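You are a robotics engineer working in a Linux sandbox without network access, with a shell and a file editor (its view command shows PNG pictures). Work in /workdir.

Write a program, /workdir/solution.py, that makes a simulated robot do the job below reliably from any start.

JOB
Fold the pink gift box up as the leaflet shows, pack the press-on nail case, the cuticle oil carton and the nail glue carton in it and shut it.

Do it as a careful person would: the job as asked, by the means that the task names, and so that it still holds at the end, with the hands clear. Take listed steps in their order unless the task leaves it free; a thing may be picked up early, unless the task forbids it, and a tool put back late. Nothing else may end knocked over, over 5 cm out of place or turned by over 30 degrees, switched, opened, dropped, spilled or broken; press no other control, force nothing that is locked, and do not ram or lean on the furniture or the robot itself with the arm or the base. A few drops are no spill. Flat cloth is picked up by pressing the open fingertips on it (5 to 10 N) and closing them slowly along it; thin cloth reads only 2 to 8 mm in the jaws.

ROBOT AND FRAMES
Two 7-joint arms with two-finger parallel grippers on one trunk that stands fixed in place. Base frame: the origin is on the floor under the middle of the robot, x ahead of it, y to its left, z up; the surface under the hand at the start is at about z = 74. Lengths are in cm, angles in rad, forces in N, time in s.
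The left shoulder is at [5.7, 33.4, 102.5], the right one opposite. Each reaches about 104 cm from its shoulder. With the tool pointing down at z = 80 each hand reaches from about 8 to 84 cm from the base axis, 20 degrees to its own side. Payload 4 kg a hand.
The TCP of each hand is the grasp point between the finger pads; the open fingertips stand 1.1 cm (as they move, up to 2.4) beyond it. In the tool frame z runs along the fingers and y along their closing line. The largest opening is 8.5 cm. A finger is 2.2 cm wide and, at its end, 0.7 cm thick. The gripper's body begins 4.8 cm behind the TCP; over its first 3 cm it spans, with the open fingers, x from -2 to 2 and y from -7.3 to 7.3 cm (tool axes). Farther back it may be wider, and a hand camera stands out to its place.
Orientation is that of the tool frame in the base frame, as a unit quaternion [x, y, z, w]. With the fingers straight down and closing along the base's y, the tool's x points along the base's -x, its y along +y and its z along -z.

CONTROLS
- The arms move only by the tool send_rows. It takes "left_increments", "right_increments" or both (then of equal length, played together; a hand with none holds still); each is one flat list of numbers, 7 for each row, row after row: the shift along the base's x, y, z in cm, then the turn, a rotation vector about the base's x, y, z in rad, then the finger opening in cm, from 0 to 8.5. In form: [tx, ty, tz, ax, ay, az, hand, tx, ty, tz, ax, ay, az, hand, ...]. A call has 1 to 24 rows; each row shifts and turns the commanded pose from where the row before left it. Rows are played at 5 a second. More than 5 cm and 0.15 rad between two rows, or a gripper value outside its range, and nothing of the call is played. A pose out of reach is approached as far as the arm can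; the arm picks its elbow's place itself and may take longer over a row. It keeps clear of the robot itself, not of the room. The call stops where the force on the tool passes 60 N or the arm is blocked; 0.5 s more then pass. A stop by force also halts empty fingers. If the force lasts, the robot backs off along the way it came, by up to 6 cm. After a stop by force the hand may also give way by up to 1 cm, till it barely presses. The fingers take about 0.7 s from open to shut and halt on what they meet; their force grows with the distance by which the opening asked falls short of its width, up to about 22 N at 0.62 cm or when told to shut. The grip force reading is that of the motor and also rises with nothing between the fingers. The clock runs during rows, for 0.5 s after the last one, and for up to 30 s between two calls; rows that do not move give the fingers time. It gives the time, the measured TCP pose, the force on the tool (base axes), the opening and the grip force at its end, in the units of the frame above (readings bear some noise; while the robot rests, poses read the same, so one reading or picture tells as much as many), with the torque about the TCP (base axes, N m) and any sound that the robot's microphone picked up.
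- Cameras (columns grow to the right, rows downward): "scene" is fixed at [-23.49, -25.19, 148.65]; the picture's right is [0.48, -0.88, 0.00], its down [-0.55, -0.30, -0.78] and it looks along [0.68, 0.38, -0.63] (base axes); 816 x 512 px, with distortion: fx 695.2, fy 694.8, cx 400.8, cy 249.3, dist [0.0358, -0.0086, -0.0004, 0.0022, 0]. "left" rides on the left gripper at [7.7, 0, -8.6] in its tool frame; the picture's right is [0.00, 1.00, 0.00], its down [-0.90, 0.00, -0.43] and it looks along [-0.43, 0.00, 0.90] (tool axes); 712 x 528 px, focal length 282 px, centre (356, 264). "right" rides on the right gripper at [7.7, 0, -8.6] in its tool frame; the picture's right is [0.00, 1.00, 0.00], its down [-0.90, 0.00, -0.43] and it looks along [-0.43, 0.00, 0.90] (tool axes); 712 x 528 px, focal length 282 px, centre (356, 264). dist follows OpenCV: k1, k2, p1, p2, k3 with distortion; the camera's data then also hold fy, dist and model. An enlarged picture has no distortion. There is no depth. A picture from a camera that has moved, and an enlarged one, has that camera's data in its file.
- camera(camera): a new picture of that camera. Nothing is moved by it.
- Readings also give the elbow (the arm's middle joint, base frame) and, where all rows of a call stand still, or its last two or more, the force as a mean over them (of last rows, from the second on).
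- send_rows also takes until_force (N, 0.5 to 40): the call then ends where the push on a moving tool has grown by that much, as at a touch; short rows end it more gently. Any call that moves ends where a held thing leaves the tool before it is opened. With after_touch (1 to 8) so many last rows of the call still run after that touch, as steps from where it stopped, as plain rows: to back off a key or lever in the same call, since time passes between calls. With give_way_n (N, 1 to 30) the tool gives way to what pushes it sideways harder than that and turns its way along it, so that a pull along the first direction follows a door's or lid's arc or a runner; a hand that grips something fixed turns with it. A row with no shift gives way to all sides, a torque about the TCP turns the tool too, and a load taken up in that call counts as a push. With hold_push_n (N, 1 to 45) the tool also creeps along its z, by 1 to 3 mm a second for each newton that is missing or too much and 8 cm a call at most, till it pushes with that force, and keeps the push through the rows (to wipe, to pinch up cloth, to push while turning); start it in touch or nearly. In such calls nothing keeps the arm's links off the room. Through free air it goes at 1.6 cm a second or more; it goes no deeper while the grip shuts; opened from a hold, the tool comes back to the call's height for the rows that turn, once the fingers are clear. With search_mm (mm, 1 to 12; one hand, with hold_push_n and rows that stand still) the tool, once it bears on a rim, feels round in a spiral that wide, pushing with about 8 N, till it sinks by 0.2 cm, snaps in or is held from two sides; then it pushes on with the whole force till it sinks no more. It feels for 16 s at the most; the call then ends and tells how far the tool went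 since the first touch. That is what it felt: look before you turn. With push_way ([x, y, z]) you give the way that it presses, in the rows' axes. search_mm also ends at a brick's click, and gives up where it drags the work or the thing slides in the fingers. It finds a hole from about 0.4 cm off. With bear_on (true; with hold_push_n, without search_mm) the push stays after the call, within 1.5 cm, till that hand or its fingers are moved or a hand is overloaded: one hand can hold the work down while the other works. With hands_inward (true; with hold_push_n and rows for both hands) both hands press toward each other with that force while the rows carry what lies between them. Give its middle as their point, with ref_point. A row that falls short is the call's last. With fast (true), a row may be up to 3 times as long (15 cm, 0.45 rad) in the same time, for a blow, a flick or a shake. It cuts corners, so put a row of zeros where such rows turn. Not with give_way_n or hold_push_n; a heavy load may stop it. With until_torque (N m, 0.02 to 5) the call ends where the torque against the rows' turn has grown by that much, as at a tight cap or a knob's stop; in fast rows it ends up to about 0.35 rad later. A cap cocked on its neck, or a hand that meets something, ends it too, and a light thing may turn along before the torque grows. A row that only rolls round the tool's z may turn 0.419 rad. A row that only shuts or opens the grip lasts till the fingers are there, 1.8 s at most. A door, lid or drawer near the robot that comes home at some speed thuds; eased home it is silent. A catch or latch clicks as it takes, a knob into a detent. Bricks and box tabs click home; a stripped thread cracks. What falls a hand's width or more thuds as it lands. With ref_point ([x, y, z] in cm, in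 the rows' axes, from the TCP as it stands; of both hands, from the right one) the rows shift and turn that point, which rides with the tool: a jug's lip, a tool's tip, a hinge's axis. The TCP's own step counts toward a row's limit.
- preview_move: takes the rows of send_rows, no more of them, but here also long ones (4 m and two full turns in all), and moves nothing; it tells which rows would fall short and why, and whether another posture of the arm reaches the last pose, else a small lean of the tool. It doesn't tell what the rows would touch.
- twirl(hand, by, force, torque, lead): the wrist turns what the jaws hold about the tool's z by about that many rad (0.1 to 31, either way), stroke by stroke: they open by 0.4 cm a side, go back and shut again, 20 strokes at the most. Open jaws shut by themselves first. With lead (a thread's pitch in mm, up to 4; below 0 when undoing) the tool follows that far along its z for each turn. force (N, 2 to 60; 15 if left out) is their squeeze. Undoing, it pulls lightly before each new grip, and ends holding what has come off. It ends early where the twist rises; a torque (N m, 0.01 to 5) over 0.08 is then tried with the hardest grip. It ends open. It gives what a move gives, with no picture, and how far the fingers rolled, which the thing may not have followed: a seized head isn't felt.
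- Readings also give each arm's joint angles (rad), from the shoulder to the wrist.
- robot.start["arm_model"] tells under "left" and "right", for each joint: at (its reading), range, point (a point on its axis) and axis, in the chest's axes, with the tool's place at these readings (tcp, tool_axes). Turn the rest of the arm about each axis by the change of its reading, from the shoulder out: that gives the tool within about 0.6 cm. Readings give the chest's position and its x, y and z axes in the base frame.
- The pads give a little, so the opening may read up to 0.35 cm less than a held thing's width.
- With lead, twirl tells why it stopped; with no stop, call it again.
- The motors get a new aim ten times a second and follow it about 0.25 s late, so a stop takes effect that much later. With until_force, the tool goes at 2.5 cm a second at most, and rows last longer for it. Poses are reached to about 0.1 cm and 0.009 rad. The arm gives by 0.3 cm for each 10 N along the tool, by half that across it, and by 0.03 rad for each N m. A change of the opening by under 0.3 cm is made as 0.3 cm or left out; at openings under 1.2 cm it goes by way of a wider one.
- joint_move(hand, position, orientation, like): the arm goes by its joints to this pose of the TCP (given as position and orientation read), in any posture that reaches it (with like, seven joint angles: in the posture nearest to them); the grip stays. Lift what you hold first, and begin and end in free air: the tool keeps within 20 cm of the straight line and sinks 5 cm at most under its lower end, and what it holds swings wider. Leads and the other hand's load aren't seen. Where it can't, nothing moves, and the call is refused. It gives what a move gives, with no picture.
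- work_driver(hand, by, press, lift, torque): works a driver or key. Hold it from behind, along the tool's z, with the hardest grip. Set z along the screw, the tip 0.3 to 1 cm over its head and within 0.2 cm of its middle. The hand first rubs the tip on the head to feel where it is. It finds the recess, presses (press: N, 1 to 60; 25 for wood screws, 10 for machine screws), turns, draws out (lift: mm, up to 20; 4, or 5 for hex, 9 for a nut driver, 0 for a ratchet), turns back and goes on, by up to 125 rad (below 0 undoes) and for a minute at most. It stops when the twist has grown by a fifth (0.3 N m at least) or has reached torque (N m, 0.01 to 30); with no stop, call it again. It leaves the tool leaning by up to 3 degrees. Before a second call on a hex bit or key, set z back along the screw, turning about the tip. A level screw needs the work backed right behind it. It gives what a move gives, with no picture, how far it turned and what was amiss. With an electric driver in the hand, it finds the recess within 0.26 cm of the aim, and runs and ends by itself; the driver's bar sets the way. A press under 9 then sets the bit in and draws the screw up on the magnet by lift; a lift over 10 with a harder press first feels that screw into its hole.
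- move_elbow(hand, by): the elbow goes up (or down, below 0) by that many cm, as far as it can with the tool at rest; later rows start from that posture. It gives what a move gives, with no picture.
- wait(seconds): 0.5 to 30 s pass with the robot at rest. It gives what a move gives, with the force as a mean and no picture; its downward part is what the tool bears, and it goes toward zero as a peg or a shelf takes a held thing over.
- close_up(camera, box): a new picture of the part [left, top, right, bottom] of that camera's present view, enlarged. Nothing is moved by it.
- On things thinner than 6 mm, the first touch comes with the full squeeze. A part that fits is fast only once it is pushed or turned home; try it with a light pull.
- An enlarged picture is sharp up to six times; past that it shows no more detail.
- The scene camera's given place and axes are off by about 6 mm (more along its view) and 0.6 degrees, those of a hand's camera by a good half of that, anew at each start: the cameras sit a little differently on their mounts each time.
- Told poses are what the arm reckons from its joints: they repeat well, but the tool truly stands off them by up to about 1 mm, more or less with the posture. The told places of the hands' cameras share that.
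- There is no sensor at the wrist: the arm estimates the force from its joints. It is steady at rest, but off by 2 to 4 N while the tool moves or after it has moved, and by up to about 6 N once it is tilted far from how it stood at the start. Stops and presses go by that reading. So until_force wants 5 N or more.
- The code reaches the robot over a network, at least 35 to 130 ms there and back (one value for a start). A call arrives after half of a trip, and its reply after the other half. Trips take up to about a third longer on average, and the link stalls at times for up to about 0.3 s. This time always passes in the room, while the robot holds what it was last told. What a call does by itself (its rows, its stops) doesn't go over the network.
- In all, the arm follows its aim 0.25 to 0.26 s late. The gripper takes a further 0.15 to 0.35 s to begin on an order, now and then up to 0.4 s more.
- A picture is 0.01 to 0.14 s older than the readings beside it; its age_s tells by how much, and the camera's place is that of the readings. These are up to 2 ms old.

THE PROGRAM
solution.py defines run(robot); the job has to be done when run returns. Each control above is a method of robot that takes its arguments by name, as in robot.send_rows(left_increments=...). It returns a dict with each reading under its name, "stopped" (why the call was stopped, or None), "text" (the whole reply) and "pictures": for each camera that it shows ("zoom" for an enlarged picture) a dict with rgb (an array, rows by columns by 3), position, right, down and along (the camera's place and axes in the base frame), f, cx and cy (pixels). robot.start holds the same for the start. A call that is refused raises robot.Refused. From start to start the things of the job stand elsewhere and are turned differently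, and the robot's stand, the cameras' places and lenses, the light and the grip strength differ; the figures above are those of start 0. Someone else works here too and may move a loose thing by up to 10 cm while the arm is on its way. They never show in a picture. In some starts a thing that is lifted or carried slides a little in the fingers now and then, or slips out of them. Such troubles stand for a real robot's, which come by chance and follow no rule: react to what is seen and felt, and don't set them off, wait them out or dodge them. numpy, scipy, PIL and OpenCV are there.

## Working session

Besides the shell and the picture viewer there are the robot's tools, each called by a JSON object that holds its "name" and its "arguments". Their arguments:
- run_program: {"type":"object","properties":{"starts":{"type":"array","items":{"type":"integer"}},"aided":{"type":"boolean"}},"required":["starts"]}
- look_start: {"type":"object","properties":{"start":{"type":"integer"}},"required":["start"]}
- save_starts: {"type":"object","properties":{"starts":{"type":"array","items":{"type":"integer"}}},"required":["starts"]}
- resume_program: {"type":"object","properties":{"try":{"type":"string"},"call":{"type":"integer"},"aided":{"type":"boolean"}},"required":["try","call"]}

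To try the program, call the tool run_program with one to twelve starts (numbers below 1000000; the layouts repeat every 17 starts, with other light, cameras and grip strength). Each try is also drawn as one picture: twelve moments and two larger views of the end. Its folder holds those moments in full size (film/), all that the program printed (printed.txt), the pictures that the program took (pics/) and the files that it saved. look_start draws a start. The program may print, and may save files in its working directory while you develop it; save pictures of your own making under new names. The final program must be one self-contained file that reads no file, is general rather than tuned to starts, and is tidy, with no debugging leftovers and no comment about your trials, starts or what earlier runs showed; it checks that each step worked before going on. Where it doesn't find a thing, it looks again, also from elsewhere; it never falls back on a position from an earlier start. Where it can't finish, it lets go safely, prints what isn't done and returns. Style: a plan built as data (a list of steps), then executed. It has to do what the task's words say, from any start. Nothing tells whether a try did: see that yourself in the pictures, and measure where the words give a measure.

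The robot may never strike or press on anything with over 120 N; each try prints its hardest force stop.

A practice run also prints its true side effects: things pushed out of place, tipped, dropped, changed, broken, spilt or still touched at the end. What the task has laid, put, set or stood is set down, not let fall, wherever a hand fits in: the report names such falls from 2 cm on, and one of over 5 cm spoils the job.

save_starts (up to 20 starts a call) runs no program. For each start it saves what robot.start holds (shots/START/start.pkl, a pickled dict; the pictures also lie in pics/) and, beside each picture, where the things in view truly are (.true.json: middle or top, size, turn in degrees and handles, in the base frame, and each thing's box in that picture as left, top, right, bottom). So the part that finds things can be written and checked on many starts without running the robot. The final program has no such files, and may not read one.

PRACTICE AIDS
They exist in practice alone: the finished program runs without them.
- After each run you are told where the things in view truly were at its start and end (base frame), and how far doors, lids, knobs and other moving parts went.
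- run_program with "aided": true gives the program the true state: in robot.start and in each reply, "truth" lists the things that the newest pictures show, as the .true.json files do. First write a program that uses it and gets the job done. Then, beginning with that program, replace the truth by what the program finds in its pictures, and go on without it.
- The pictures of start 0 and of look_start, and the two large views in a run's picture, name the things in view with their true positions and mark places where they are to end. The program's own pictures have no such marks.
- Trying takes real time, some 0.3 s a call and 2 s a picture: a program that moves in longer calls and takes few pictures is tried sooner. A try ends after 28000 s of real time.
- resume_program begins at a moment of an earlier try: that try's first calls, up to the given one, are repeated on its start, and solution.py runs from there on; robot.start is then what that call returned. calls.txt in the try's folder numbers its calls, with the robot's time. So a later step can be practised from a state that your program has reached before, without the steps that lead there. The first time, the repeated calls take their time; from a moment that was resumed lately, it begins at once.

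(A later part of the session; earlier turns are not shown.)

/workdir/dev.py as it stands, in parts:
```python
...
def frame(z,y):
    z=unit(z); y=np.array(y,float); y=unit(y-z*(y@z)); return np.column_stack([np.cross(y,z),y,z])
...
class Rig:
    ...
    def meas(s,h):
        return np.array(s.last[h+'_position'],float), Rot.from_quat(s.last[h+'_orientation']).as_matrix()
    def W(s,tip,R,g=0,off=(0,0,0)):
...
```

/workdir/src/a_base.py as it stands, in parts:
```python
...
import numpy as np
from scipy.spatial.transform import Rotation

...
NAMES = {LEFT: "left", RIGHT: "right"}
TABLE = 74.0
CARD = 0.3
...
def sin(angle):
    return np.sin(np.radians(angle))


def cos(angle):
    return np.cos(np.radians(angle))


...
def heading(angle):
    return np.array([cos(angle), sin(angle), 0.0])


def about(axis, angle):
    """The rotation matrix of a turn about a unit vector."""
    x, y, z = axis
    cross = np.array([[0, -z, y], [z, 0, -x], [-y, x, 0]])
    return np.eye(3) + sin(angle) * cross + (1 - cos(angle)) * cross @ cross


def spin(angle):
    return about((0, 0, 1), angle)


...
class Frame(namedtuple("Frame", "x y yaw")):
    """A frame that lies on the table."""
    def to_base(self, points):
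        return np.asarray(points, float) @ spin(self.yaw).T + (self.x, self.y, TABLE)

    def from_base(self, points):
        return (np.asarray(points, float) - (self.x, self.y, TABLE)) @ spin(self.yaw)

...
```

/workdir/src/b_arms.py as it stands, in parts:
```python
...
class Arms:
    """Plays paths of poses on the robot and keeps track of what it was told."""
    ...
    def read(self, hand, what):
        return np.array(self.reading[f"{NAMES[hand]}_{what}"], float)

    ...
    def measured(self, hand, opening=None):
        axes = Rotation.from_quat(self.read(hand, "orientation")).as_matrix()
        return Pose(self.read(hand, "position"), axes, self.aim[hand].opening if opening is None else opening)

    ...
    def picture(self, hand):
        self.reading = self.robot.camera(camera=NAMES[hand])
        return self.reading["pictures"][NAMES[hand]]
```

View /workdir/pics/s.png

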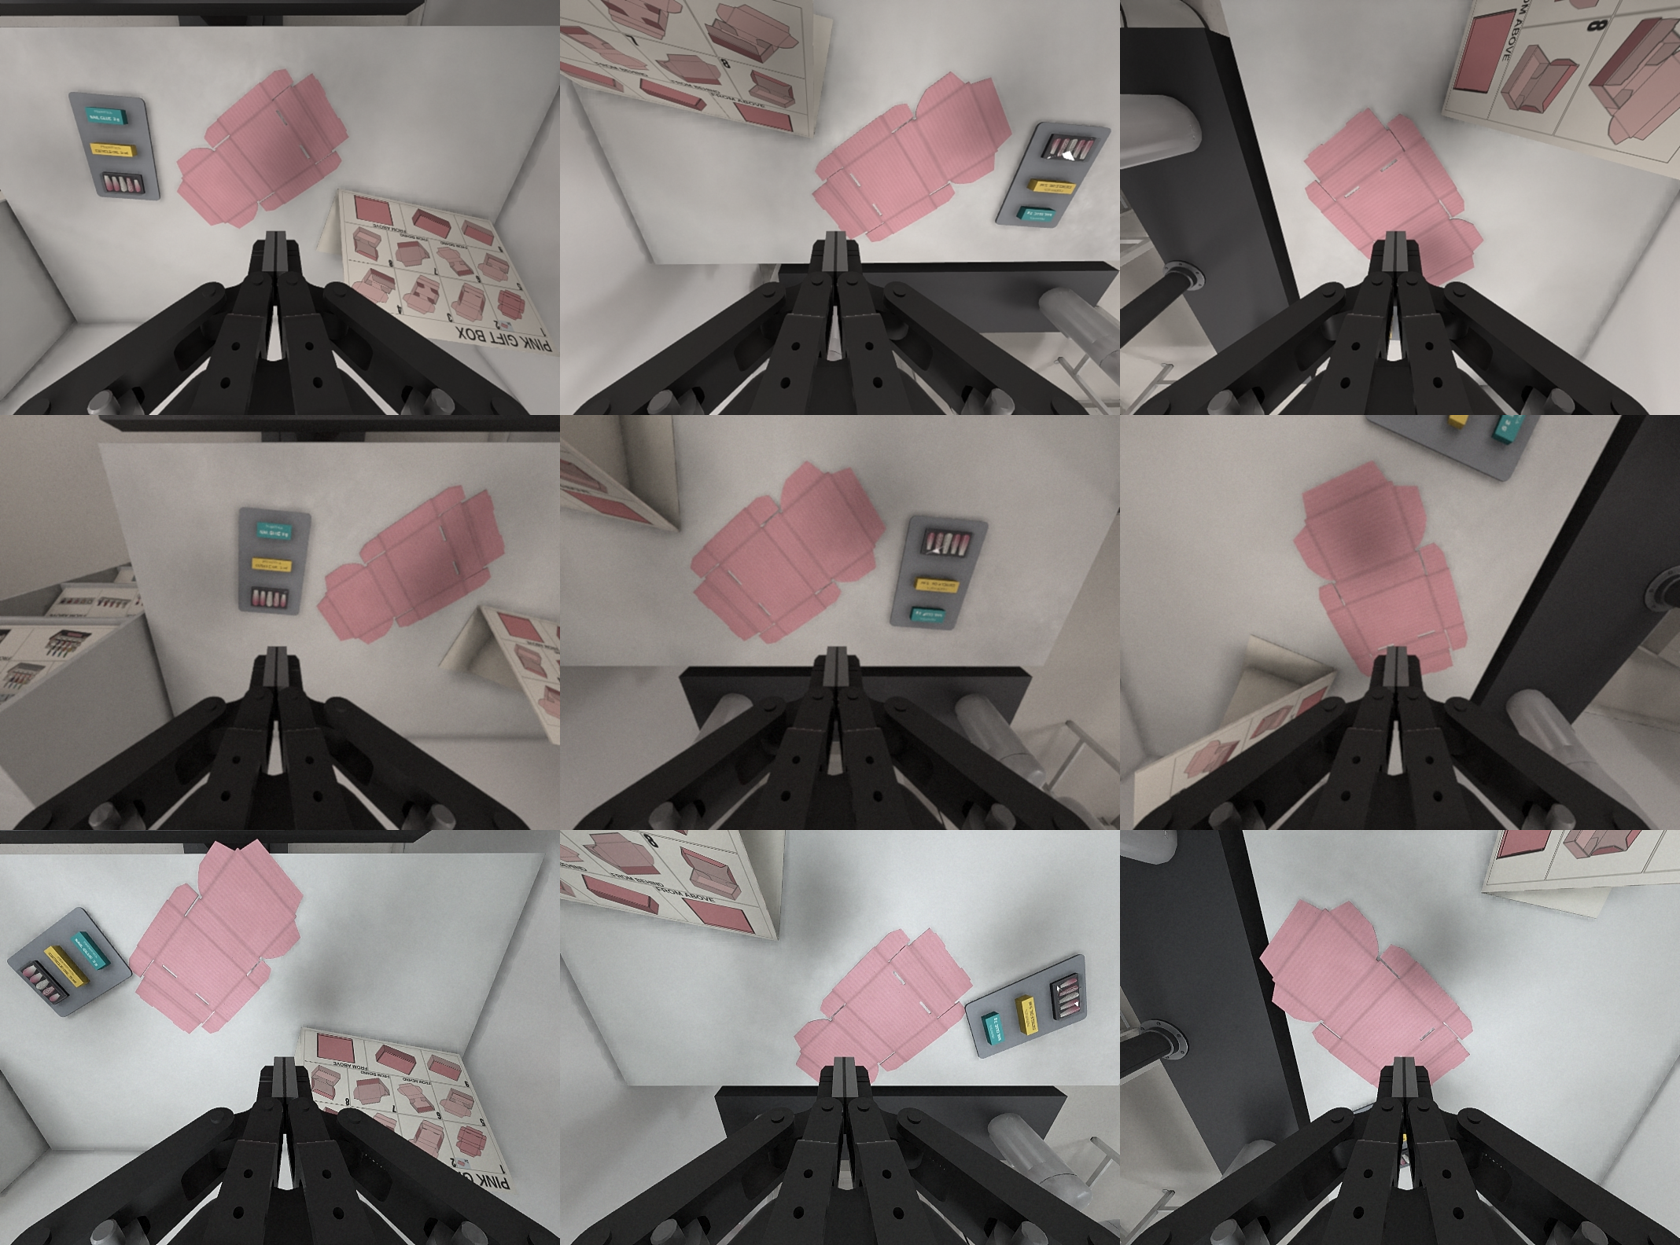

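```bash
cd /workdir; cat > src/c_model.py <<'E'
# ---------------------------------------------------------------- the box and the things

Panel = namedtuple("Panel", "parent hinge out outline")


def blank():
    """The panels of the flat box: what each hangs on, where, which way it lies, and its outline."""
    def whole(half):
        return half + [(-x, y) for x, y in reversed(half)]

    panels = {
        "floor": Panel(None, (0, 0), 0, whole([(8.15, -6.15), (8.15, 6.15)])),
        "front wall": Panel("floor", (0, -6.15), -90, whole([(8.2, -10.46), (8.2, -6.15)])),
        "wall top": Panel("front wall", (0, -10.46), -90, whole([(7.75, -11.15), (7.75, -10.46)])),
        "inner wall": Panel("wall top", (0, -11.15), -90, whole([(7.55, -15.4), (7.75, -11.15)])),
        "back wall": Panel("floor", (0, 6.15), 90, whole([(8.2, 6.15), (8.2, 10.44)])),
        "lid": Panel("back wall", (0, 10.44), 90, whole([(7.7, 10.44), (7.7, 21.72)])),
        "flap": Panel("lid", (0, 21.72), 90, whole([(7.5, 21.72), (6.0, 25.2)])),
    }
    for side, name in NAMES.items():
        def mirrored(outline):
            return [(side * x, y) for x, y in outline[::side]]

        wall, out = f"{name} side", 90 - 90 * side
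        panels[wall] = Panel("floor", (side * 8.15, 0), out,
                             mirrored([(8.15, -5.8), (12.42, -5.8), (12.42, 5.8), (8.15, 5.8)]))
        panels[f"{name} front ear"] = Panel(wall, (0, -5.8), -90, mirrored(
            [(8.45, -5.8), (8.45, -11.3), (11.3, -11.3), (12.3, -9.3), (12.3, -5.8)]))
        panels[f"{name} back ear"] = Panel(wall, (0, 5.8), 90, mirrored(
            [(8.45, 5.8), (12.3, 5.8), (12.3, 8.7), (11.3, 10.7), (8.45, 10.7)]))
        panels[f"{name} wing"] = Panel("lid", (side * 7.7, 0), out, mirrored(
            [(7.7, 10.9), (9.3, 11.6), (10.6, 13.0), (11.2, 14.9), (11.2, 19.8), (7.7, 21.3)]))
    return panels


PANELS = blank()


class Box(namedtuple("Box", "frame angles base")):
    """Where the box is, how far its creases are folded and which panel lies on the table."""

    def folded(self, angles):
        return self._replace(angles={**self.angles, **angles})

    def placings(self):
        """For each panel, the turn and the shift that take it from the flat blank to the base frame."""
        placed = {}
        for name, panel in PANELS.items():
            turn, shift = placed.get(panel.parent, (np.eye(3), np.zeros(3)))
            hinge = np.array([*panel.hinge, CARD / 2])
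            fold = about(heading(panel.out - 90), self.angles.get(name, 0))
            placed[name] = turn @ fold, turn @ (hinge - fold @ hinge) + shift
        turn, shift = placed[self.base]
        turn = spin(self.frame.yaw) @ turn.T
        origin = self.frame.to_base((0, 0, 0)) - turn @ shift
        return {name: (turn @ own, turn @ offset + origin) for name, (own, offset) in placed.items()}

    def faces(self, eye):
        """The corners of each panel's face that looks toward the eye, counter-clockwise as seen from there."""
        faces = []
        for name, (turn, shift) in self.placings().items():
            inside = (eye - shift) @ turn[:, 2] > CARD / 2
            outline = PANELS[name].outline[::1 if inside else -1]
            faces.append(np.c_[outline, np.full(len(outline), CARD * inside)] @ turn.T + shift)
        return faces


E
cat > src/d_sight.py <<'E'
# ---------------------------------------------------------------- seeing

class Camera:
    """What has been learnt about a hand's camera: its colour cast and how it sits off its told place."""

    def __init__(self):
        self.white = None
        self.error = np.zeros(6)


class View:
    """A picture from a hand's camera, with the robot's own parts masked out."""

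    def __init__(self, camera, picture, arms, hand):
        self.camera = camera
        self.told = np.array(picture["position"]), np.array([picture[axis] for axis in ("right", "down", "along")]).T
        self.focal, self.centre = picture["f"], np.array([picture["cx"], picture["cy"]]) - 0.5
        rgb = cv2.GaussianBlur(picture["rgb"].astype(np.float32), (0, 0), 0.8)
        self.seen = self.unhidden(rgb.shape[:2], arms, hand)
        if camera.white is None:
            pixels = rgb[self.seen]
            camera.white = np.median(pixels[pixels[:, 1] > np.median(pixels[:, 1])], axis=0)
        self.rgb = rgb / camera.white
        red, green, blue = np.moveaxis(self.rgb + 0.04, 2, 0)
        self.redness = (red - green) / (red + green)
        self.yellowness = (green - blue) / (green + blue)
        self.pink = self.seen & (self.redness > 0.055) & (self.yellowness < 0.1)

    def unhidden(self, shape, arms, hand):
        hidden = np.zeros(shape, np.uint8)
        half = 11 * arms.aim[hand].opening
        own = [(-half - 45, 22), (half + 45, 22), (half + 60, 65), (400, 235), (400, 300), (-400, 300), (-400, 235),
               (-half - 60, 65)]
        cv2.fillPoly(hidden, [np.int32(own + self.centre)], 1)
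        point, axes, _ = arms.measured(-hand)
        chain = [(*(point + axes @ place), radius) for place, radius in (
            ((0, 0, 1.5), 2.2), ((0, 0, -2), 4), ((0, 0, -7), 7.5), ((7, 0, -10), 4.5), ((3, 0, -15), 7), ((0, 0, -31), 6.5))]
        chain = np.array(chain + [(*arms.read(-hand, "elbow"), 7)])
        balls = np.vstack([np.linspace(a, b, 8) for a, b in zip(chain, chain[1:])])
        for ball in balls:
            depth = (ball[:3] - self.eye) @ self.axes[:, 2]
            if depth > ball[3]:
                hull = self.project(ball[:3] + ball[3] * BALL)
                cv2.fillConvexPoly(hidden, cv2.convexHull(np.int32(hull)), 1)
        return hidden == 0

    @property
    def eye(self):
        return self.told[0] + self.told[1] @ self.camera.error[:3]

    @property
    def axes(self):
        return self.told[1] @ Rotation.from_rotvec(self.camera.error[3:], degrees=True).as_matrix()

    def project(self, points):
        local = (points - self.eye) @ self.axes
        return np.clip(self.centre + self.focal * local[..., :2] / np.maximum(local[..., 2:], 0.5), -5000, 5000)

    def on_plane(self, pixels, height):
        """Where the rays through these pixels meet the plane at that height over the table."""
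        rays = np.c_[(pixels - self.centre) / self.focal, np.ones(len(pixels))] @ self.axes.T
        return self.eye + rays * (TABLE + height - self.eye[2]) / np.minimum(rays[:, 2:], -0.05)

    def outlines(self, shape):
        faces = shape.faces(self.eye)
        return np.split(self.project(np.vstack(faces)), np.cumsum([len(face) for face in faces[:-1]]))

    def silhouette(self, shape):
        mask = np.zeros(self.seen.shape, np.uint8)
        for outline in self.outlines(shape):
            cv2.fillPoly(mask, [np.int32(outline * 16)], 1, shift=4)
        return mask


BALL = np.array([cos(up) * heading(way) + (0, 0, sin(up)) for way in range(0, 360, 30) for up in range(-75, 76, 30)])


def sample(image, pixels):
    pixels = pixels.astype(np.float32)
    return cv2.remap(image.astype(np.float32), pixels[..., 0], pixels[..., 1], cv2.INTER_LINEAR)


def rim(view, box, reach):
    """Pairs points of the box's silhouette with the nearby end of the pink.

    Returns the weights that mix the faces' corners into those points, the pixels found,
    the silhouette's normals there and how many points were looked for."""
    outlines = view.outlines(box)
    corners = np.vstack(outlines)
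    mix, normals, first = [], [], 0
    for outline in outlines:
        for start in range(first, first + len(outline)):
            end = first + (start + 1 - first) % len(outline)
            along = corners[end] - corners[start]
            length = np.linalg.norm(along)
            for share in np.arange(3, min(length, 700) - 2, 4) / max(length, 1):
                weights = np.zeros(len(corners))
                weights[[start, end]] = 1 - share, share
                mix.append(weights)
                normals.append((-along[1] / length, along[0] / length))
        first += len(outline)
    mix, normals = np.array(mix), np.array(normals)
    steps = np.arange(-reach - 3, reach + 3.1, 0.5)
    lines = (mix @ corners)[:, None] + steps[:, None] * normals[:, None]
    clear = sample(view.silhouette(box), lines)[:, steps > 1.4].max(axis=1) < 0.5
    keep = clear & (sample(view.seen, lines).min(axis=1) > 0.9)
    if not keep.any():
        return mix[keep], normals[keep], normals[keep], 0
    mix, normals = mix[keep], normals[keep]
    profile = sample(view.rgb[..., 0] - view.rgb[..., 1], lines[keep])
    fall = profile[:, :-6] - profile[:, 6:]
    best = 3 + np.argmax(fall[:, 3:-3], axis=1)
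    window = best[:, None] + np.arange(-3, 4)
    weight = np.maximum(np.take_along_axis(fall, window, 1), 1e-6) ** 2
    offset = (weight * steps[window + 3]).sum(axis=1) / weight.sum(axis=1)
    found = mix @ corners + offset[:, None] * normals
    inner, outer = (sample(view.redness, (found + way * normals)[:, None])[:, 0] for way in (-2.5, 2.5))
    good = (inner > 0.06) & (outer < 0.5 * inner)
    return mix[good], found[good], normals[good], len(good)


def fit(box, views, creases=(), cameras=()):
    """Fits the box's place, these creases and these cameras' errors to the rim of the pink.

    Returns the box and the share of its rim that agrees with the pictures."""
    def varied(values):
        for index, camera in enumerate(cameras):
            camera.error = values[3 + len(creases):][6 * index:6 * index + 6]
        return box._replace(frame=Frame(*values[:3])).folded(dict(zip(creases, values[3:])))

    def misses(values):
        shape = varied(values)
        return np.concatenate([((mix @ np.vstack(view.outlines(shape)) - found) * normals).sum(axis=1)
                               for view, (mix, found, normals, _) in zip(views, pairs)])

    values = np.r_[box.frame, [box.angles[name] for name in creases], *(camera.error for camera in cameras)]
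    prior = np.r_[values[:3 + len(creases)], np.zeros(6 * len(cameras))]
    spread = np.r_[[3, 3, 10], [8] * len(creases), [0.15] * 6 * len(cameras)]
    for reach in (14, 7, 3, 3):
        pairs = [rim(view, varied(values), reach) for view in views]
        values = least_squares(lambda v: np.r_[misses(v), (v - prior) / spread], values,
                               loss="cauchy", f_scale=reach / 4, max_nfev=12, diff_step=1e-4).x
    return varied(values), np.sum(np.abs(misses(values)) < 2) / max(40, sum(pair[3] for pair in pairs))


def largest(mask):
    """The pixels of the largest patch of a mask."""
    count, labels, stats, _ = cv2.connectedComponentsWithStats(mask.astype(np.uint8))
    return np.argwhere(labels == 1 + np.argmax(stats[1:, 4]))[:, ::-1] if count > 1 else np.empty((0, 2))


def search(box, views):
    """The place at which the box, folded as it is, covers the pink best."""
    def cost(place):
        moved = box._replace(frame=Frame(*place))
        return sum(np.count_nonzero((view.silhouette(moved) > 0) & view.seen ^ view.pink) for view in views)

    view, patch = max(((view, largest(view.pink)) for view in views), key=lambda pair: len(pair[1]))
    if len(patch) < 500:
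        return box
    middle = view.on_plane(patch, 1).mean(axis=0)
    offset = box.frame.from_base(np.vstack(box.faces(view.eye))).mean(axis=0)
    starts = sorted(([*(middle - spin(yaw) @ offset)[:2], yaw] for yaw in range(-180, 180, 15)), key=cost)
    results = [minimize(cost, start, method="Nelder-Mead", options={
        "initial_simplex": start + np.vstack([np.zeros(3), np.diag([3, 3, 10])]), "maxfev": 70}) for start in starts[:4]]
    return box._replace(frame=Frame(*min(results, key=lambda result: result.fun).x))


E
sed -i 's/^from scipy.spatial.transform import Rotation/from scipy.optimize import least_squares, minimize\nfrom scipy.spatial.transform import Rotation/' src/a_base.py
cat > off.py <<'E'
import pickle,time,glob,os,sys
for f in sorted(glob.glob('/workdir/src/*.py')): exec(compile(open(f).read(),f,'exec'))
np.set_printoptions(precision=2,suppress=True,linewidth=170)
class FakeRobot:
    def __init__(s,r): s.start=r
def mkview(cams,h,r):
    A=Arms(FakeRobot(r)); return View(cams[h],r['pictures'][NAMES[h]],A,h)
def draw(v,shape=None):
    im=np.clip(v.rgb*190,0,255).astype(np.uint8)[...,::-1].copy(); im[~v.seen]//=2
    if shape is not None:
        for o in v.outlines(shape): cv2.polylines(im,[np.int32(o*16)],True,(0,160,0),1,cv2.LINE_AA,4)
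    return im
def tile(ims,cols,w=None,out='/workdir/pics/s.png'):
    if w: ims=[cv2.resize(i,(w,int(i.shape[0]*w/i.shape[1])),interpolation=cv2.INTER_AREA) for i in ims]
    ims=ims+[ims[0]*0]*(-len(ims)%cols)
    cv2.imwrite(out,np.vstack([np.hstack(ims[k:k+cols]) for k in range(0,len(ims),cols)]))
E
cat > t2.py <<'E'
from off import *
ims=[]
for d in sorted(glob.glob('runs/047*')):
    S=pickle.load(open(d+'/survey.pkl','rb')); cams={h:Camera() for h in NAMES}
    V=[mkview(cams,h,r) for h,r in S]; t=time.time()
    b=search(Box(Frame(45,15,-90),{},'floor'),V[:2]); t1=time.time()
    b0,q0=fit(b,V); b,q=fit(b0,V,cameras=list(cams.values()))
    T=[x for x in S[0][1]['truth'] if x['name']=='pink gift box'][0]
    print(d,np.array(b0.frame),round(q0,2),np.array(b.frame),round(q,2),T['centre'],T['yaw'],[c.error for c in cams.values()],round(t1-t,1),round(time.time()-t1,1))
    for v in V: bb,q=fit(b,[v]); print('   ',np.array(bb.frame)-b.frame,round(q,2))
    ims+=[draw(V[k],b) for k in (0,3,5)]
tile(ims,3,560)
E
python t2.py
```

```text
Traceback (most recent call last):
  File "/workdir/t2.py", line 5, in <module>
    V=[mkview(cams,h,r) for h,r in S]; t=time.time()
       ~~~~~~^^^^^^^^^^
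  File "/workdir/off.py", line 7, in mkview
    A=Arms(FakeRobot(r)); return View(cams[h],r['pictures'][NAMES[h]],A,h)
  File "/workdir/src/b_arms.py", line 9, in __init__
    self.aim = {hand: self.measured(hand, min(8.5, max(0.0, self.width(hand)))) for hand in NAMES}
                                                            ~~~~~~~~~~^^^^^^
  File "/workdir/src/b_arms.py", line 15, in width
    return float(self.read(hand, "grip_width"))
                 ~~~~~~~~~^^^^^^^^^^^^^^^^^^^^
  File "/workdir/src/b_arms.py", line 12, in read
    return np.array(self.reading[f"{NAMES[hand]}_{what}"], float)
                    ~~~~~~~~~~~~^^^^^^^^^^^^^^^^^^^^^^^^^
KeyError: 'left_grip_width'
```

```bash
cd /workdir; python - <<'E'
import pickle
S=pickle.load(open('runs/047_start0/survey.pkl','rb'))
r=S[0][1]; print(r.keys()); print(r['text'][:600]); print({k:(v if k!='rgb' else 0) for k,v in r['pictures']['left'].items()})
E
```

```text
dict_keys(['stopped', 'text', 'taken', 'truth', 'pictures'])
taken
{'position': array([ 32.27,  19.86, 125.06]), 'right': array([0.004 , 1.    , 0.0046]), 'down': array([ 0.9043, -0.0055,  0.427 ]), 'along': array([ 0.427 ,  0.0024, -0.9043]), 'f': 282.1, 'cx': 356.0, 'cy': 264.0, 'age_s': 0.044, 'rgb': 0}
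```

```bash
cd /workdir; python - <<'E'
import re
s=open('src/b_arms.py').read()
s=s.replace('''        self.reading = self.robot.camera(camera=NAMES[hand])
        return self.reading["pictures"][NAMES[hand]]''','''        return self.robot.camera(camera=NAMES[hand])["pictures"][NAMES[hand]]''')
open('src/b_arms.py','w').write(s)
import pickle,glob,numpy as np
from scipy.spatial.transform import Rotation as Rot
C=np.array([[0,1,0],[-0.9043,0,-0.427],[-0.427,0,0.9043]]).T
for d in glob.glob('runs/047*'):
    S=pickle.load(open(d+'/survey.pkl','rb'))
    for k in range(0,6,2):
        rd={}
        for h,r in S[k:k+2]:
            n='left' if h<0 else 'right'; P=r['pictures'][n]; R=np.array([P['right'],P['down'],P['along']]).T@C.T
            p=P['position']-R@[7.7,0,-8.6]
            rd.update({n+'_position':p,n+'_orientation':Rot.from_matrix(R).as_quat(),n+'_grip_width':0,n+'_elbow':[20,-25*h,140]})
        for h,r in S[k:k+2]: r.update(rd)
    pickle.dump(S,open(d+'/survey.pkl','wb'))
E
python t2.py
```

```text
runs/047_start0 [  41.78   19.04 -143.75] 0.66 [  41.97   18.95 -144.09] 0.99 [42.1, 19.0, 74.1] -144.0 [array([ 0.26,  0.03, -0.41, -0.08,  0.16, -0.02]), array([ 0.24,  0.04, -0.48,  0.16, -0.25, -0.05])] 0.5 2.5
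    [-0.02  0.05  0.09] 1.0
    [-0.01  0.01 -0.01] 1.0
    [ 0. -0.  0.] 1.0
    [-0.01 -0.01 -0.02] 0.99
    [-0.06  0.07 -0.03] 0.98
    [ 0.02 -0.01 -0.  ] 0.98
runs/047_start1 [  52.1    28.81 -127.17] 0.39 [  52.37   28.26 -127.07] 1.0 [52.4, 28.2, 74.1] -127.0 [array([-0.2 , -0.24,  0.38,  0.08, -0.19,  0.17]), array([ 0.48, -0.27,  0.43, -0.25,  0.35,  0.04])] 0.5 2.4
    [-0.02  0.02  0.13] 1.0
    [-0.    0.01 -0.05] 0.99
    [ 0. -0.  0.] 0.99
    [ 0.   -0.   -0.03] 0.99
    [ 0.   -0.01 -0.08] 1.0
    [-0.01  0.    0.06] 0.99
runs/047_start7 [40.11  1.98 45.03] 0.54 [39.78  1.89 45.15] 0.99 [39.7, 1.9, 74.2] 45.0 [array([-0.12,  0.21,  0.08,  0.12, -0.33, -0.25]), array([ 0.17,  0.07,  0.28, -0.16,  0.27,  0.01])] 0.5 2.2
    [-0.   -0.01 -0.05] 0.99
    [-0.   -0.   -0.01] 0.99
    [ 0.01 -0.02  0.03] 1.0
    [ 0.04 -0.05  0.08] 0.99
    [-0.01  0.01  0.04] 0.98
    [ 0.02  0.   -0.13] 0.98
```

View /workdir/pics/s.png

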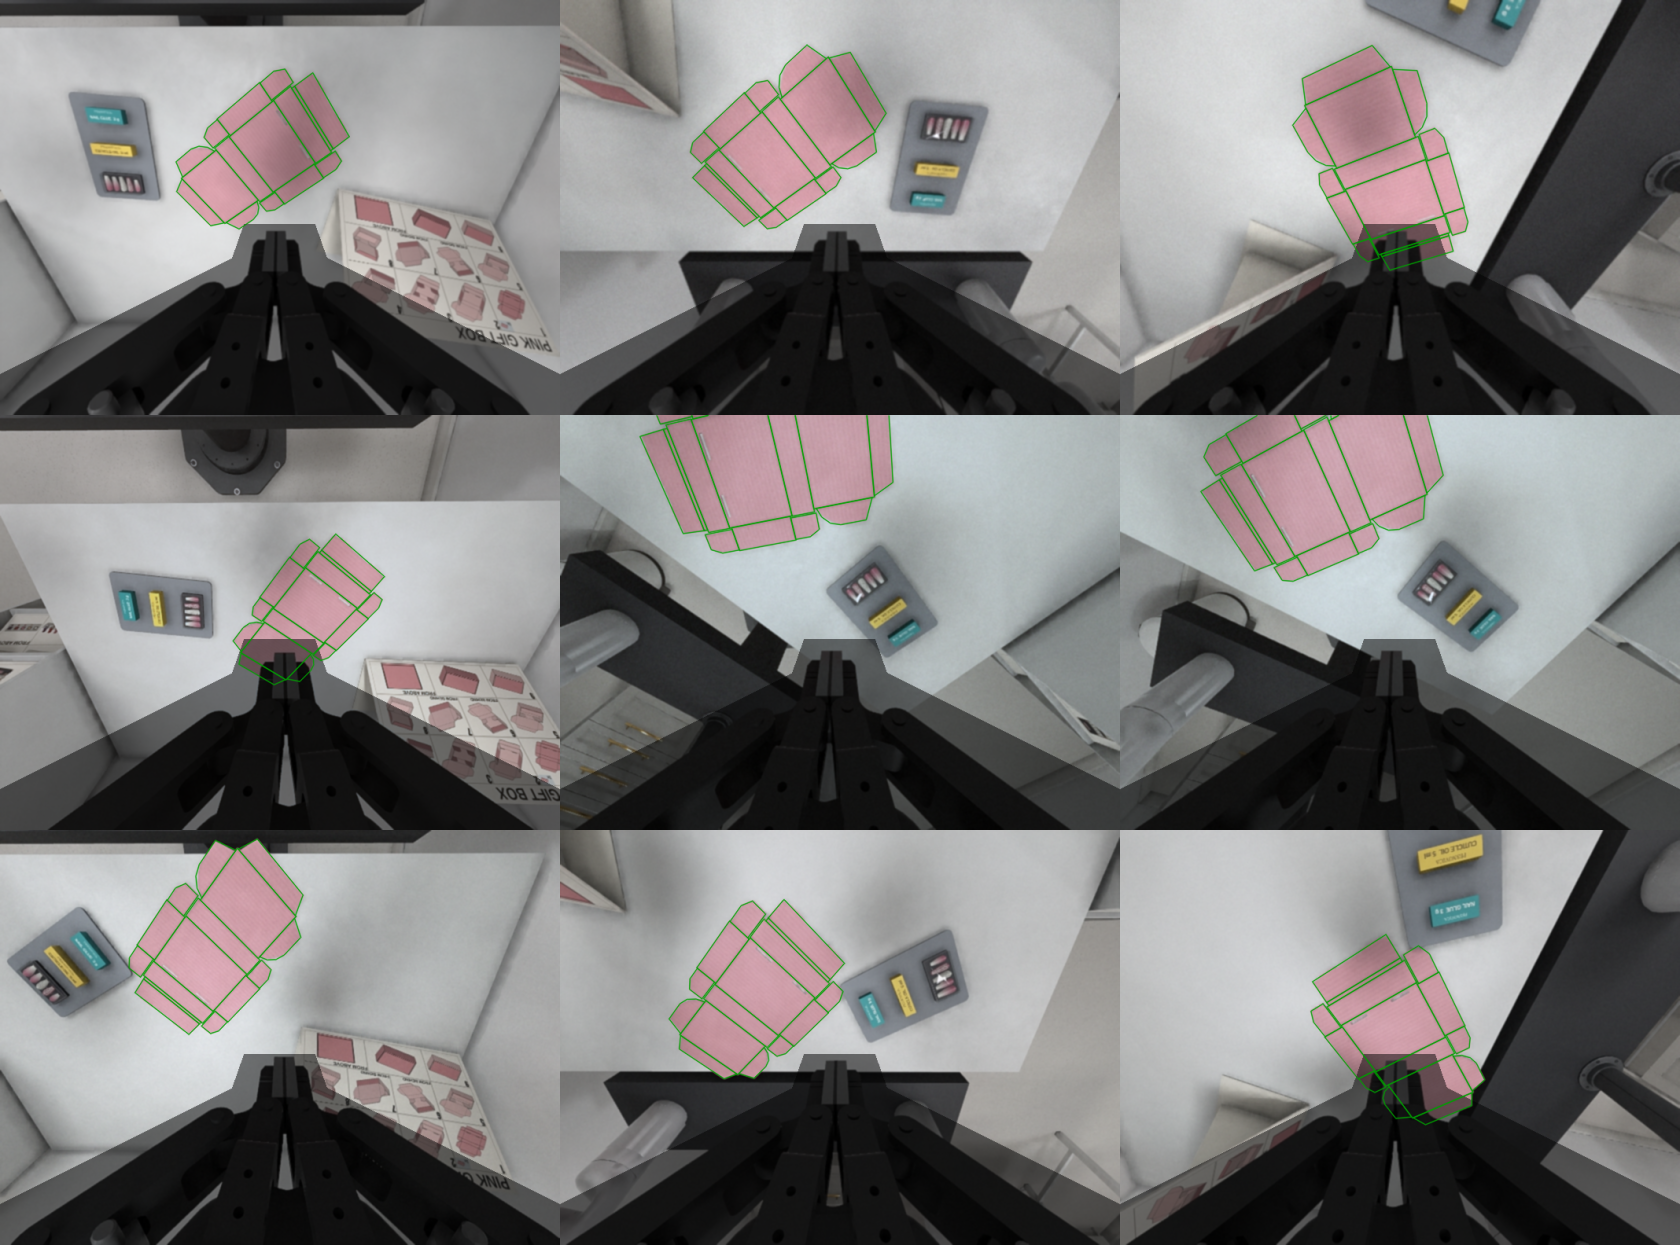

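```bash
cd /workdir; python - <<'E'
s=open('src/d_sight.py').read()
s=s.replace('''    """What has been learnt about a hand's camera: its colour cast and how it sits off its told place."""

    def __init__(self):
        self.white = None
''','''    """How a hand's camera sits off its told place: a shift and a turn in its own axes."""

    def __init__(self):
''')
s=s.replace('''        if camera.white is None:
            pixels = rgb[self.seen]
            camera.white = np.median(pixels[pixels[:, 1] > np.median(pixels[:, 1])], axis=0)
        self.rgb = rgb / camera.white
''','''        pixels = rgb[self.seen]
        self.rgb = rgb / np.median(pixels[pixels[:, 1] >= np.percentile(pixels[:, 1], 75)], axis=0)
''')
s=s.replace("own = [(-half - 45, 22), (half + 45, 22), (half + 60, 65), (400, 235), (400, 300), (-400, 300), (-400, 235),\n               (-half - 60, 65)]","own = [(half + 36, 25), (half + 50, 85), (half + 90, 88), (356, 260), (356, 270)]\n        own += [(-column, row) for column, row in reversed(own)]")
open('src/d_sight.py','w').write(s)
E
cat > t3.py <<'E'
from off import *
acc=[]
for d in sorted(glob.glob('runs/047*')):
    S=pickle.load(open(d+'/survey.pkl','rb')); cams={h:Camera() for h in NAMES}
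    V=[mkview(cams,h,r) for h,r in S]
    b=search(Box(Frame(45,15,-90),{},'floor'),V[:2]); b,q=fit(b,V); b,q=fit(b,V,cameras=list(cams.values()))
    gx,gy=np.meshgrid(np.arange(-14,14,0.025),np.arange(27,-17,-0.025)); P=b.frame.to_base(np.stack([gx,gy,gx*0+0.3],-1))
    for v in V[2:]:
        px=v.project(P); m=sample(v.seen,px); acc.append((sample(v.rgb[...,0]-v.rgb[...,1],px)*m,m))
im=sum(a for a,_ in acc)/np.maximum(sum(m for _,m in acc),1e-3); im=(im+im[:,::-1])/2
lev=np.median(im[im>0.12])/2
out=np.clip(im/lev*110,0,255).astype(np.uint8)
cs,_=cv2.findContours((im>lev).astype(np.uint8),cv2.RETR_LIST,cv2.CHAIN_APPROX_NONE)
k=max(cs,key=len); a=cv2.approxPolyDP(k,2.0,True)[:,0]
print(' '.join(f'({gx[0,u]:.2f},{gy[v,0]:.2f})' for u,v in a if gx[0,u]>0))
for y in (0,-8,8,17,-13): r=im[np.argmin(abs(gy[:,0]-y))]; print('y',y,gx[0][r>lev].max())
for x in (0,1.5,4.5,10): r=im[:,np.argmin(abs(gx[0]-x))]; print('x',x,gy[:,0][r>lev].max(),gy[:,0][r>lev].min())
E
python t3.py
```

```text
(2.43,-15.22) (2.93,-15.45) (3.30,-15.52) (5.68,-15.52) (6.43,-15.22) (7.28,-15.20) (7.50,-15.05) (7.58,-14.77) (7.80,-10.92) (7.90,-10.65) (8.15,-10.47) (8.33,-10.47) (8.45,-10.67) (8.55,-11.22) (8.80,-11.37) (9.95,-11.40) (11.05,-11.30) (11.30,-11.12) (11.58,-10.70) (12.08,-9.70) (12.20,-9.27) (12.20,-6.17) (12.40,-5.32) (12.43,5.13) (12.38,5.63) (12.23,6.10) (12.20,8.80) (11.50,10.33) (11.28,10.68) (11.08,10.80) (8.68,10.80) (8.48,10.55) (8.28,9.68) (8.20,10.18) (7.78,10.83) (7.93,11.10) (8.38,11.25) (8.98,11.63) (9.70,12.38) (10.48,13.53) (11.10,14.78) (11.18,15.05) (11.15,19.55) (10.95,19.80) (8.10,20.93) (7.88,21.10) (7.68,21.65) (7.25,21.88) (7.08,22.13) (6.13,24.93) (5.85,25.18)
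y 0 12.400000000000375
y -8 12.225000000000371
y 8 12.225000000000371
y 17 11.200000000000358
y -13 7.700000000000308
x 0 25.175000000000104 -15.2249999999976
x 1.5 25.200000000000102 -15.2249999999976
x 4.5 25.200000000000102 -15.524999999997583
x 10 20.200000000000387 -11.374999999997819
```

```bash
cd /workdir; python - <<'E'
s=open('src/c_model.py').read()
s=s.replace('whole([(7.75, -11.15), (7.75, -10.46)])','whole([(7.8, -11.15), (7.8, -10.46)])')
s=s.replace('whole([(7.55, -15.4), (7.75, -11.15)])','whole(\n            [(2.5, -15.22), (3.1, -15.52), (5.8, -15.52), (6.4, -15.22), (7.55, -15.22), (7.8, -11.15)])')
s=s.replace('[(7.5, 21.72), (6.0, 25.2)]','[(7.2, 21.72), (6.05, 25.2)]')
s=s.replace('(8.45, -11.3), (11.3, -11.3), (12.3, -9.3), (12.3, -5.8)','(8.45, -11.38), (11.2, -11.38), (12.22, -9.35), (12.22, -5.8)')
s=s.replace('(12.3, 5.8), (12.3, 8.7), (11.3, 10.7), (8.45, 10.7)','(12.22, 5.8), (12.22, 8.8), (11.2, 10.8), (8.45, 10.8)')
s=s.replace('[(7.7, 10.9), (9.3, 11.6), (10.6, 13.0), (11.2, 14.9), (11.2, 19.8), (7.7, 21.3)]','[(7.7, 11.0), (8.9, 11.55), (9.8, 12.5), (11.2, 14.9), (11.2, 19.7), (7.7, 21.1)]')
open('src/c_model.py','w').write(s)
E
cat > src/e_room.py <<'E'
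# ---------------------------------------------------------------- finding room on the table

class Room:
    """How far each place on the table is from anything else, and from anything tall."""

    CORNER, CELL, SIZE = np.array([0.0, -60.0]), 0.5, (200, 280)

    def __init__(self, views, box):
        cells = BASE.to_base(np.dstack([np.moveaxis(np.indices(self.SIZE), 0, 2) * self.CELL + self.CORNER,
                                        np.zeros(self.SIZE)]))
        seen, edges, drawings = (np.zeros(self.SIZE, bool) for _ in range(3))
        for view in views:
            others = cv2.erode(np.uint8(view.seen), disc(3)) > cv2.dilate(view.silhouette(box), disc(5))
            shade = cv2.GaussianBlur(np.log(view.rgb[..., 1] + 0.1), (0, 0), 1)
            slope = np.hypot(*np.gradient(shade))
            pixels = view.project(cells)
            seen |= sample(view.seen, pixels) > 0.5
            edges |= sample(others & (slope > 0.02), pixels) > 0.5
            drawings |= sample(others & view.pink, pixels) > 0.5
        _, labels, stats, _ = cv2.connectedComponentsWithStats(np.uint8(edges))
        edges &= stats[labels, 4] > 12
        tall = cv2.dilate(cv2.morphologyEx(np.uint8(drawings), cv2.MORPH_OPEN, disc(3)), disc(4))
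        tall = np.maximum.accumulate(tall, axis=0) > 0
        self.from_tall = self.distances(tall)
        self.from_any = self.distances(tall | edges | ~seen)

    def distances(self, taken):
        inside, outside = (cv2.distanceTransform(np.uint8(mask), cv2.DIST_L2, 5) for mask in (taken, ~taken))
        return self.CELL * (outside - inside)

    def clearance(self, distances, places, points):
        """For each place (x, y, yaw) of the box, the distances at these points of the box frame."""
        x, y = carried(places, points)
        cells = [np.clip(np.rint((along - corner) / self.CELL), 0, size - 1).astype(int)
                 for along, corner, size in zip((x, y), self.CORNER, self.SIZE)]
        return distances[cells[0], cells[1]]


def disc(radius):
    return cv2.getStructuringElement(cv2.MORPH_ELLIPSE, (2 * radius + 1,) * 2)


def carried(places, points):
    """The base frame's x and y of these points of the box frame, for each place of the box."""
    x, y, yaw = np.atleast_2d(places).T[..., None]
    across, along = np.atleast_2d(points).T[:2]
    return x + across * cos(yaw) - along * sin(yaw), y + across * sin(yaw) + along * cos(yaw)


E
cat > t4.py <<'E'
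from off import *
def roomim(R,boxes=()):
    im=np.full(R.SIZE+(3,),255,np.uint8); im[R.from_any<0]=(90,90,90); im[R.from_tall<0]=(0,0,200)
    im=cv2.resize(im,None,fx=2,fy=2,interpolation=0)
    for b,col in zip(boxes,((200,0,200),(0,160,0),(255,100,0))):
        for f in b.faces(np.array([0,0,500])): cv2.polylines(im,[np.int32((f[:,:2]-R.CORNER)[:,::-1]*4)],True,col,1)
    return im[::-1,::-1].copy()
if __name__=='__main__':
  ims=[]
  for d in sorted(glob.glob('runs/047*')):
    S=pickle.load(open(d+'/survey.pkl','rb')); cams={h:Camera() for h in NAMES}
    V=[mkview(cams,h,r) for h,r in S]
    b=search(Box(Frame(45,15,-90),{},'floor'),V[:2]); b,q=fit(b,V); b,q=fit(b,V,cameras=list(cams.values())); print(np.array(b.frame),q,[c.error for c in cams.values()])
    ims.append(roomim(Room(V[:4],b),[b]))
  tile(ims,3)
E
python t4.py
```

```text
[  41.97   18.96 -144.08] 1.0 [array([ 0.22,  0.09, -0.32, -0.01,  0.2 ,  0.01]), array([ 0.17,  0.04, -0.41,  0.19, -0.18, -0.02])]
[  52.38   28.24 -127.17] 1.0 [array([-0.18, -0.13,  0.41,  0.21, -0.22,  0.28]), array([ 0.42, -0.2 ,  0.46, -0.14,  0.4 ,  0.06])]
[39.8   1.89 45.2 ] 0.9858233369683751 [array([-0.19,  0.25,  0.15,  0.18, -0.23, -0.29]), array([ 0.15,  0.17,  0.36, -0.05,  0.27,  0.01])]
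```

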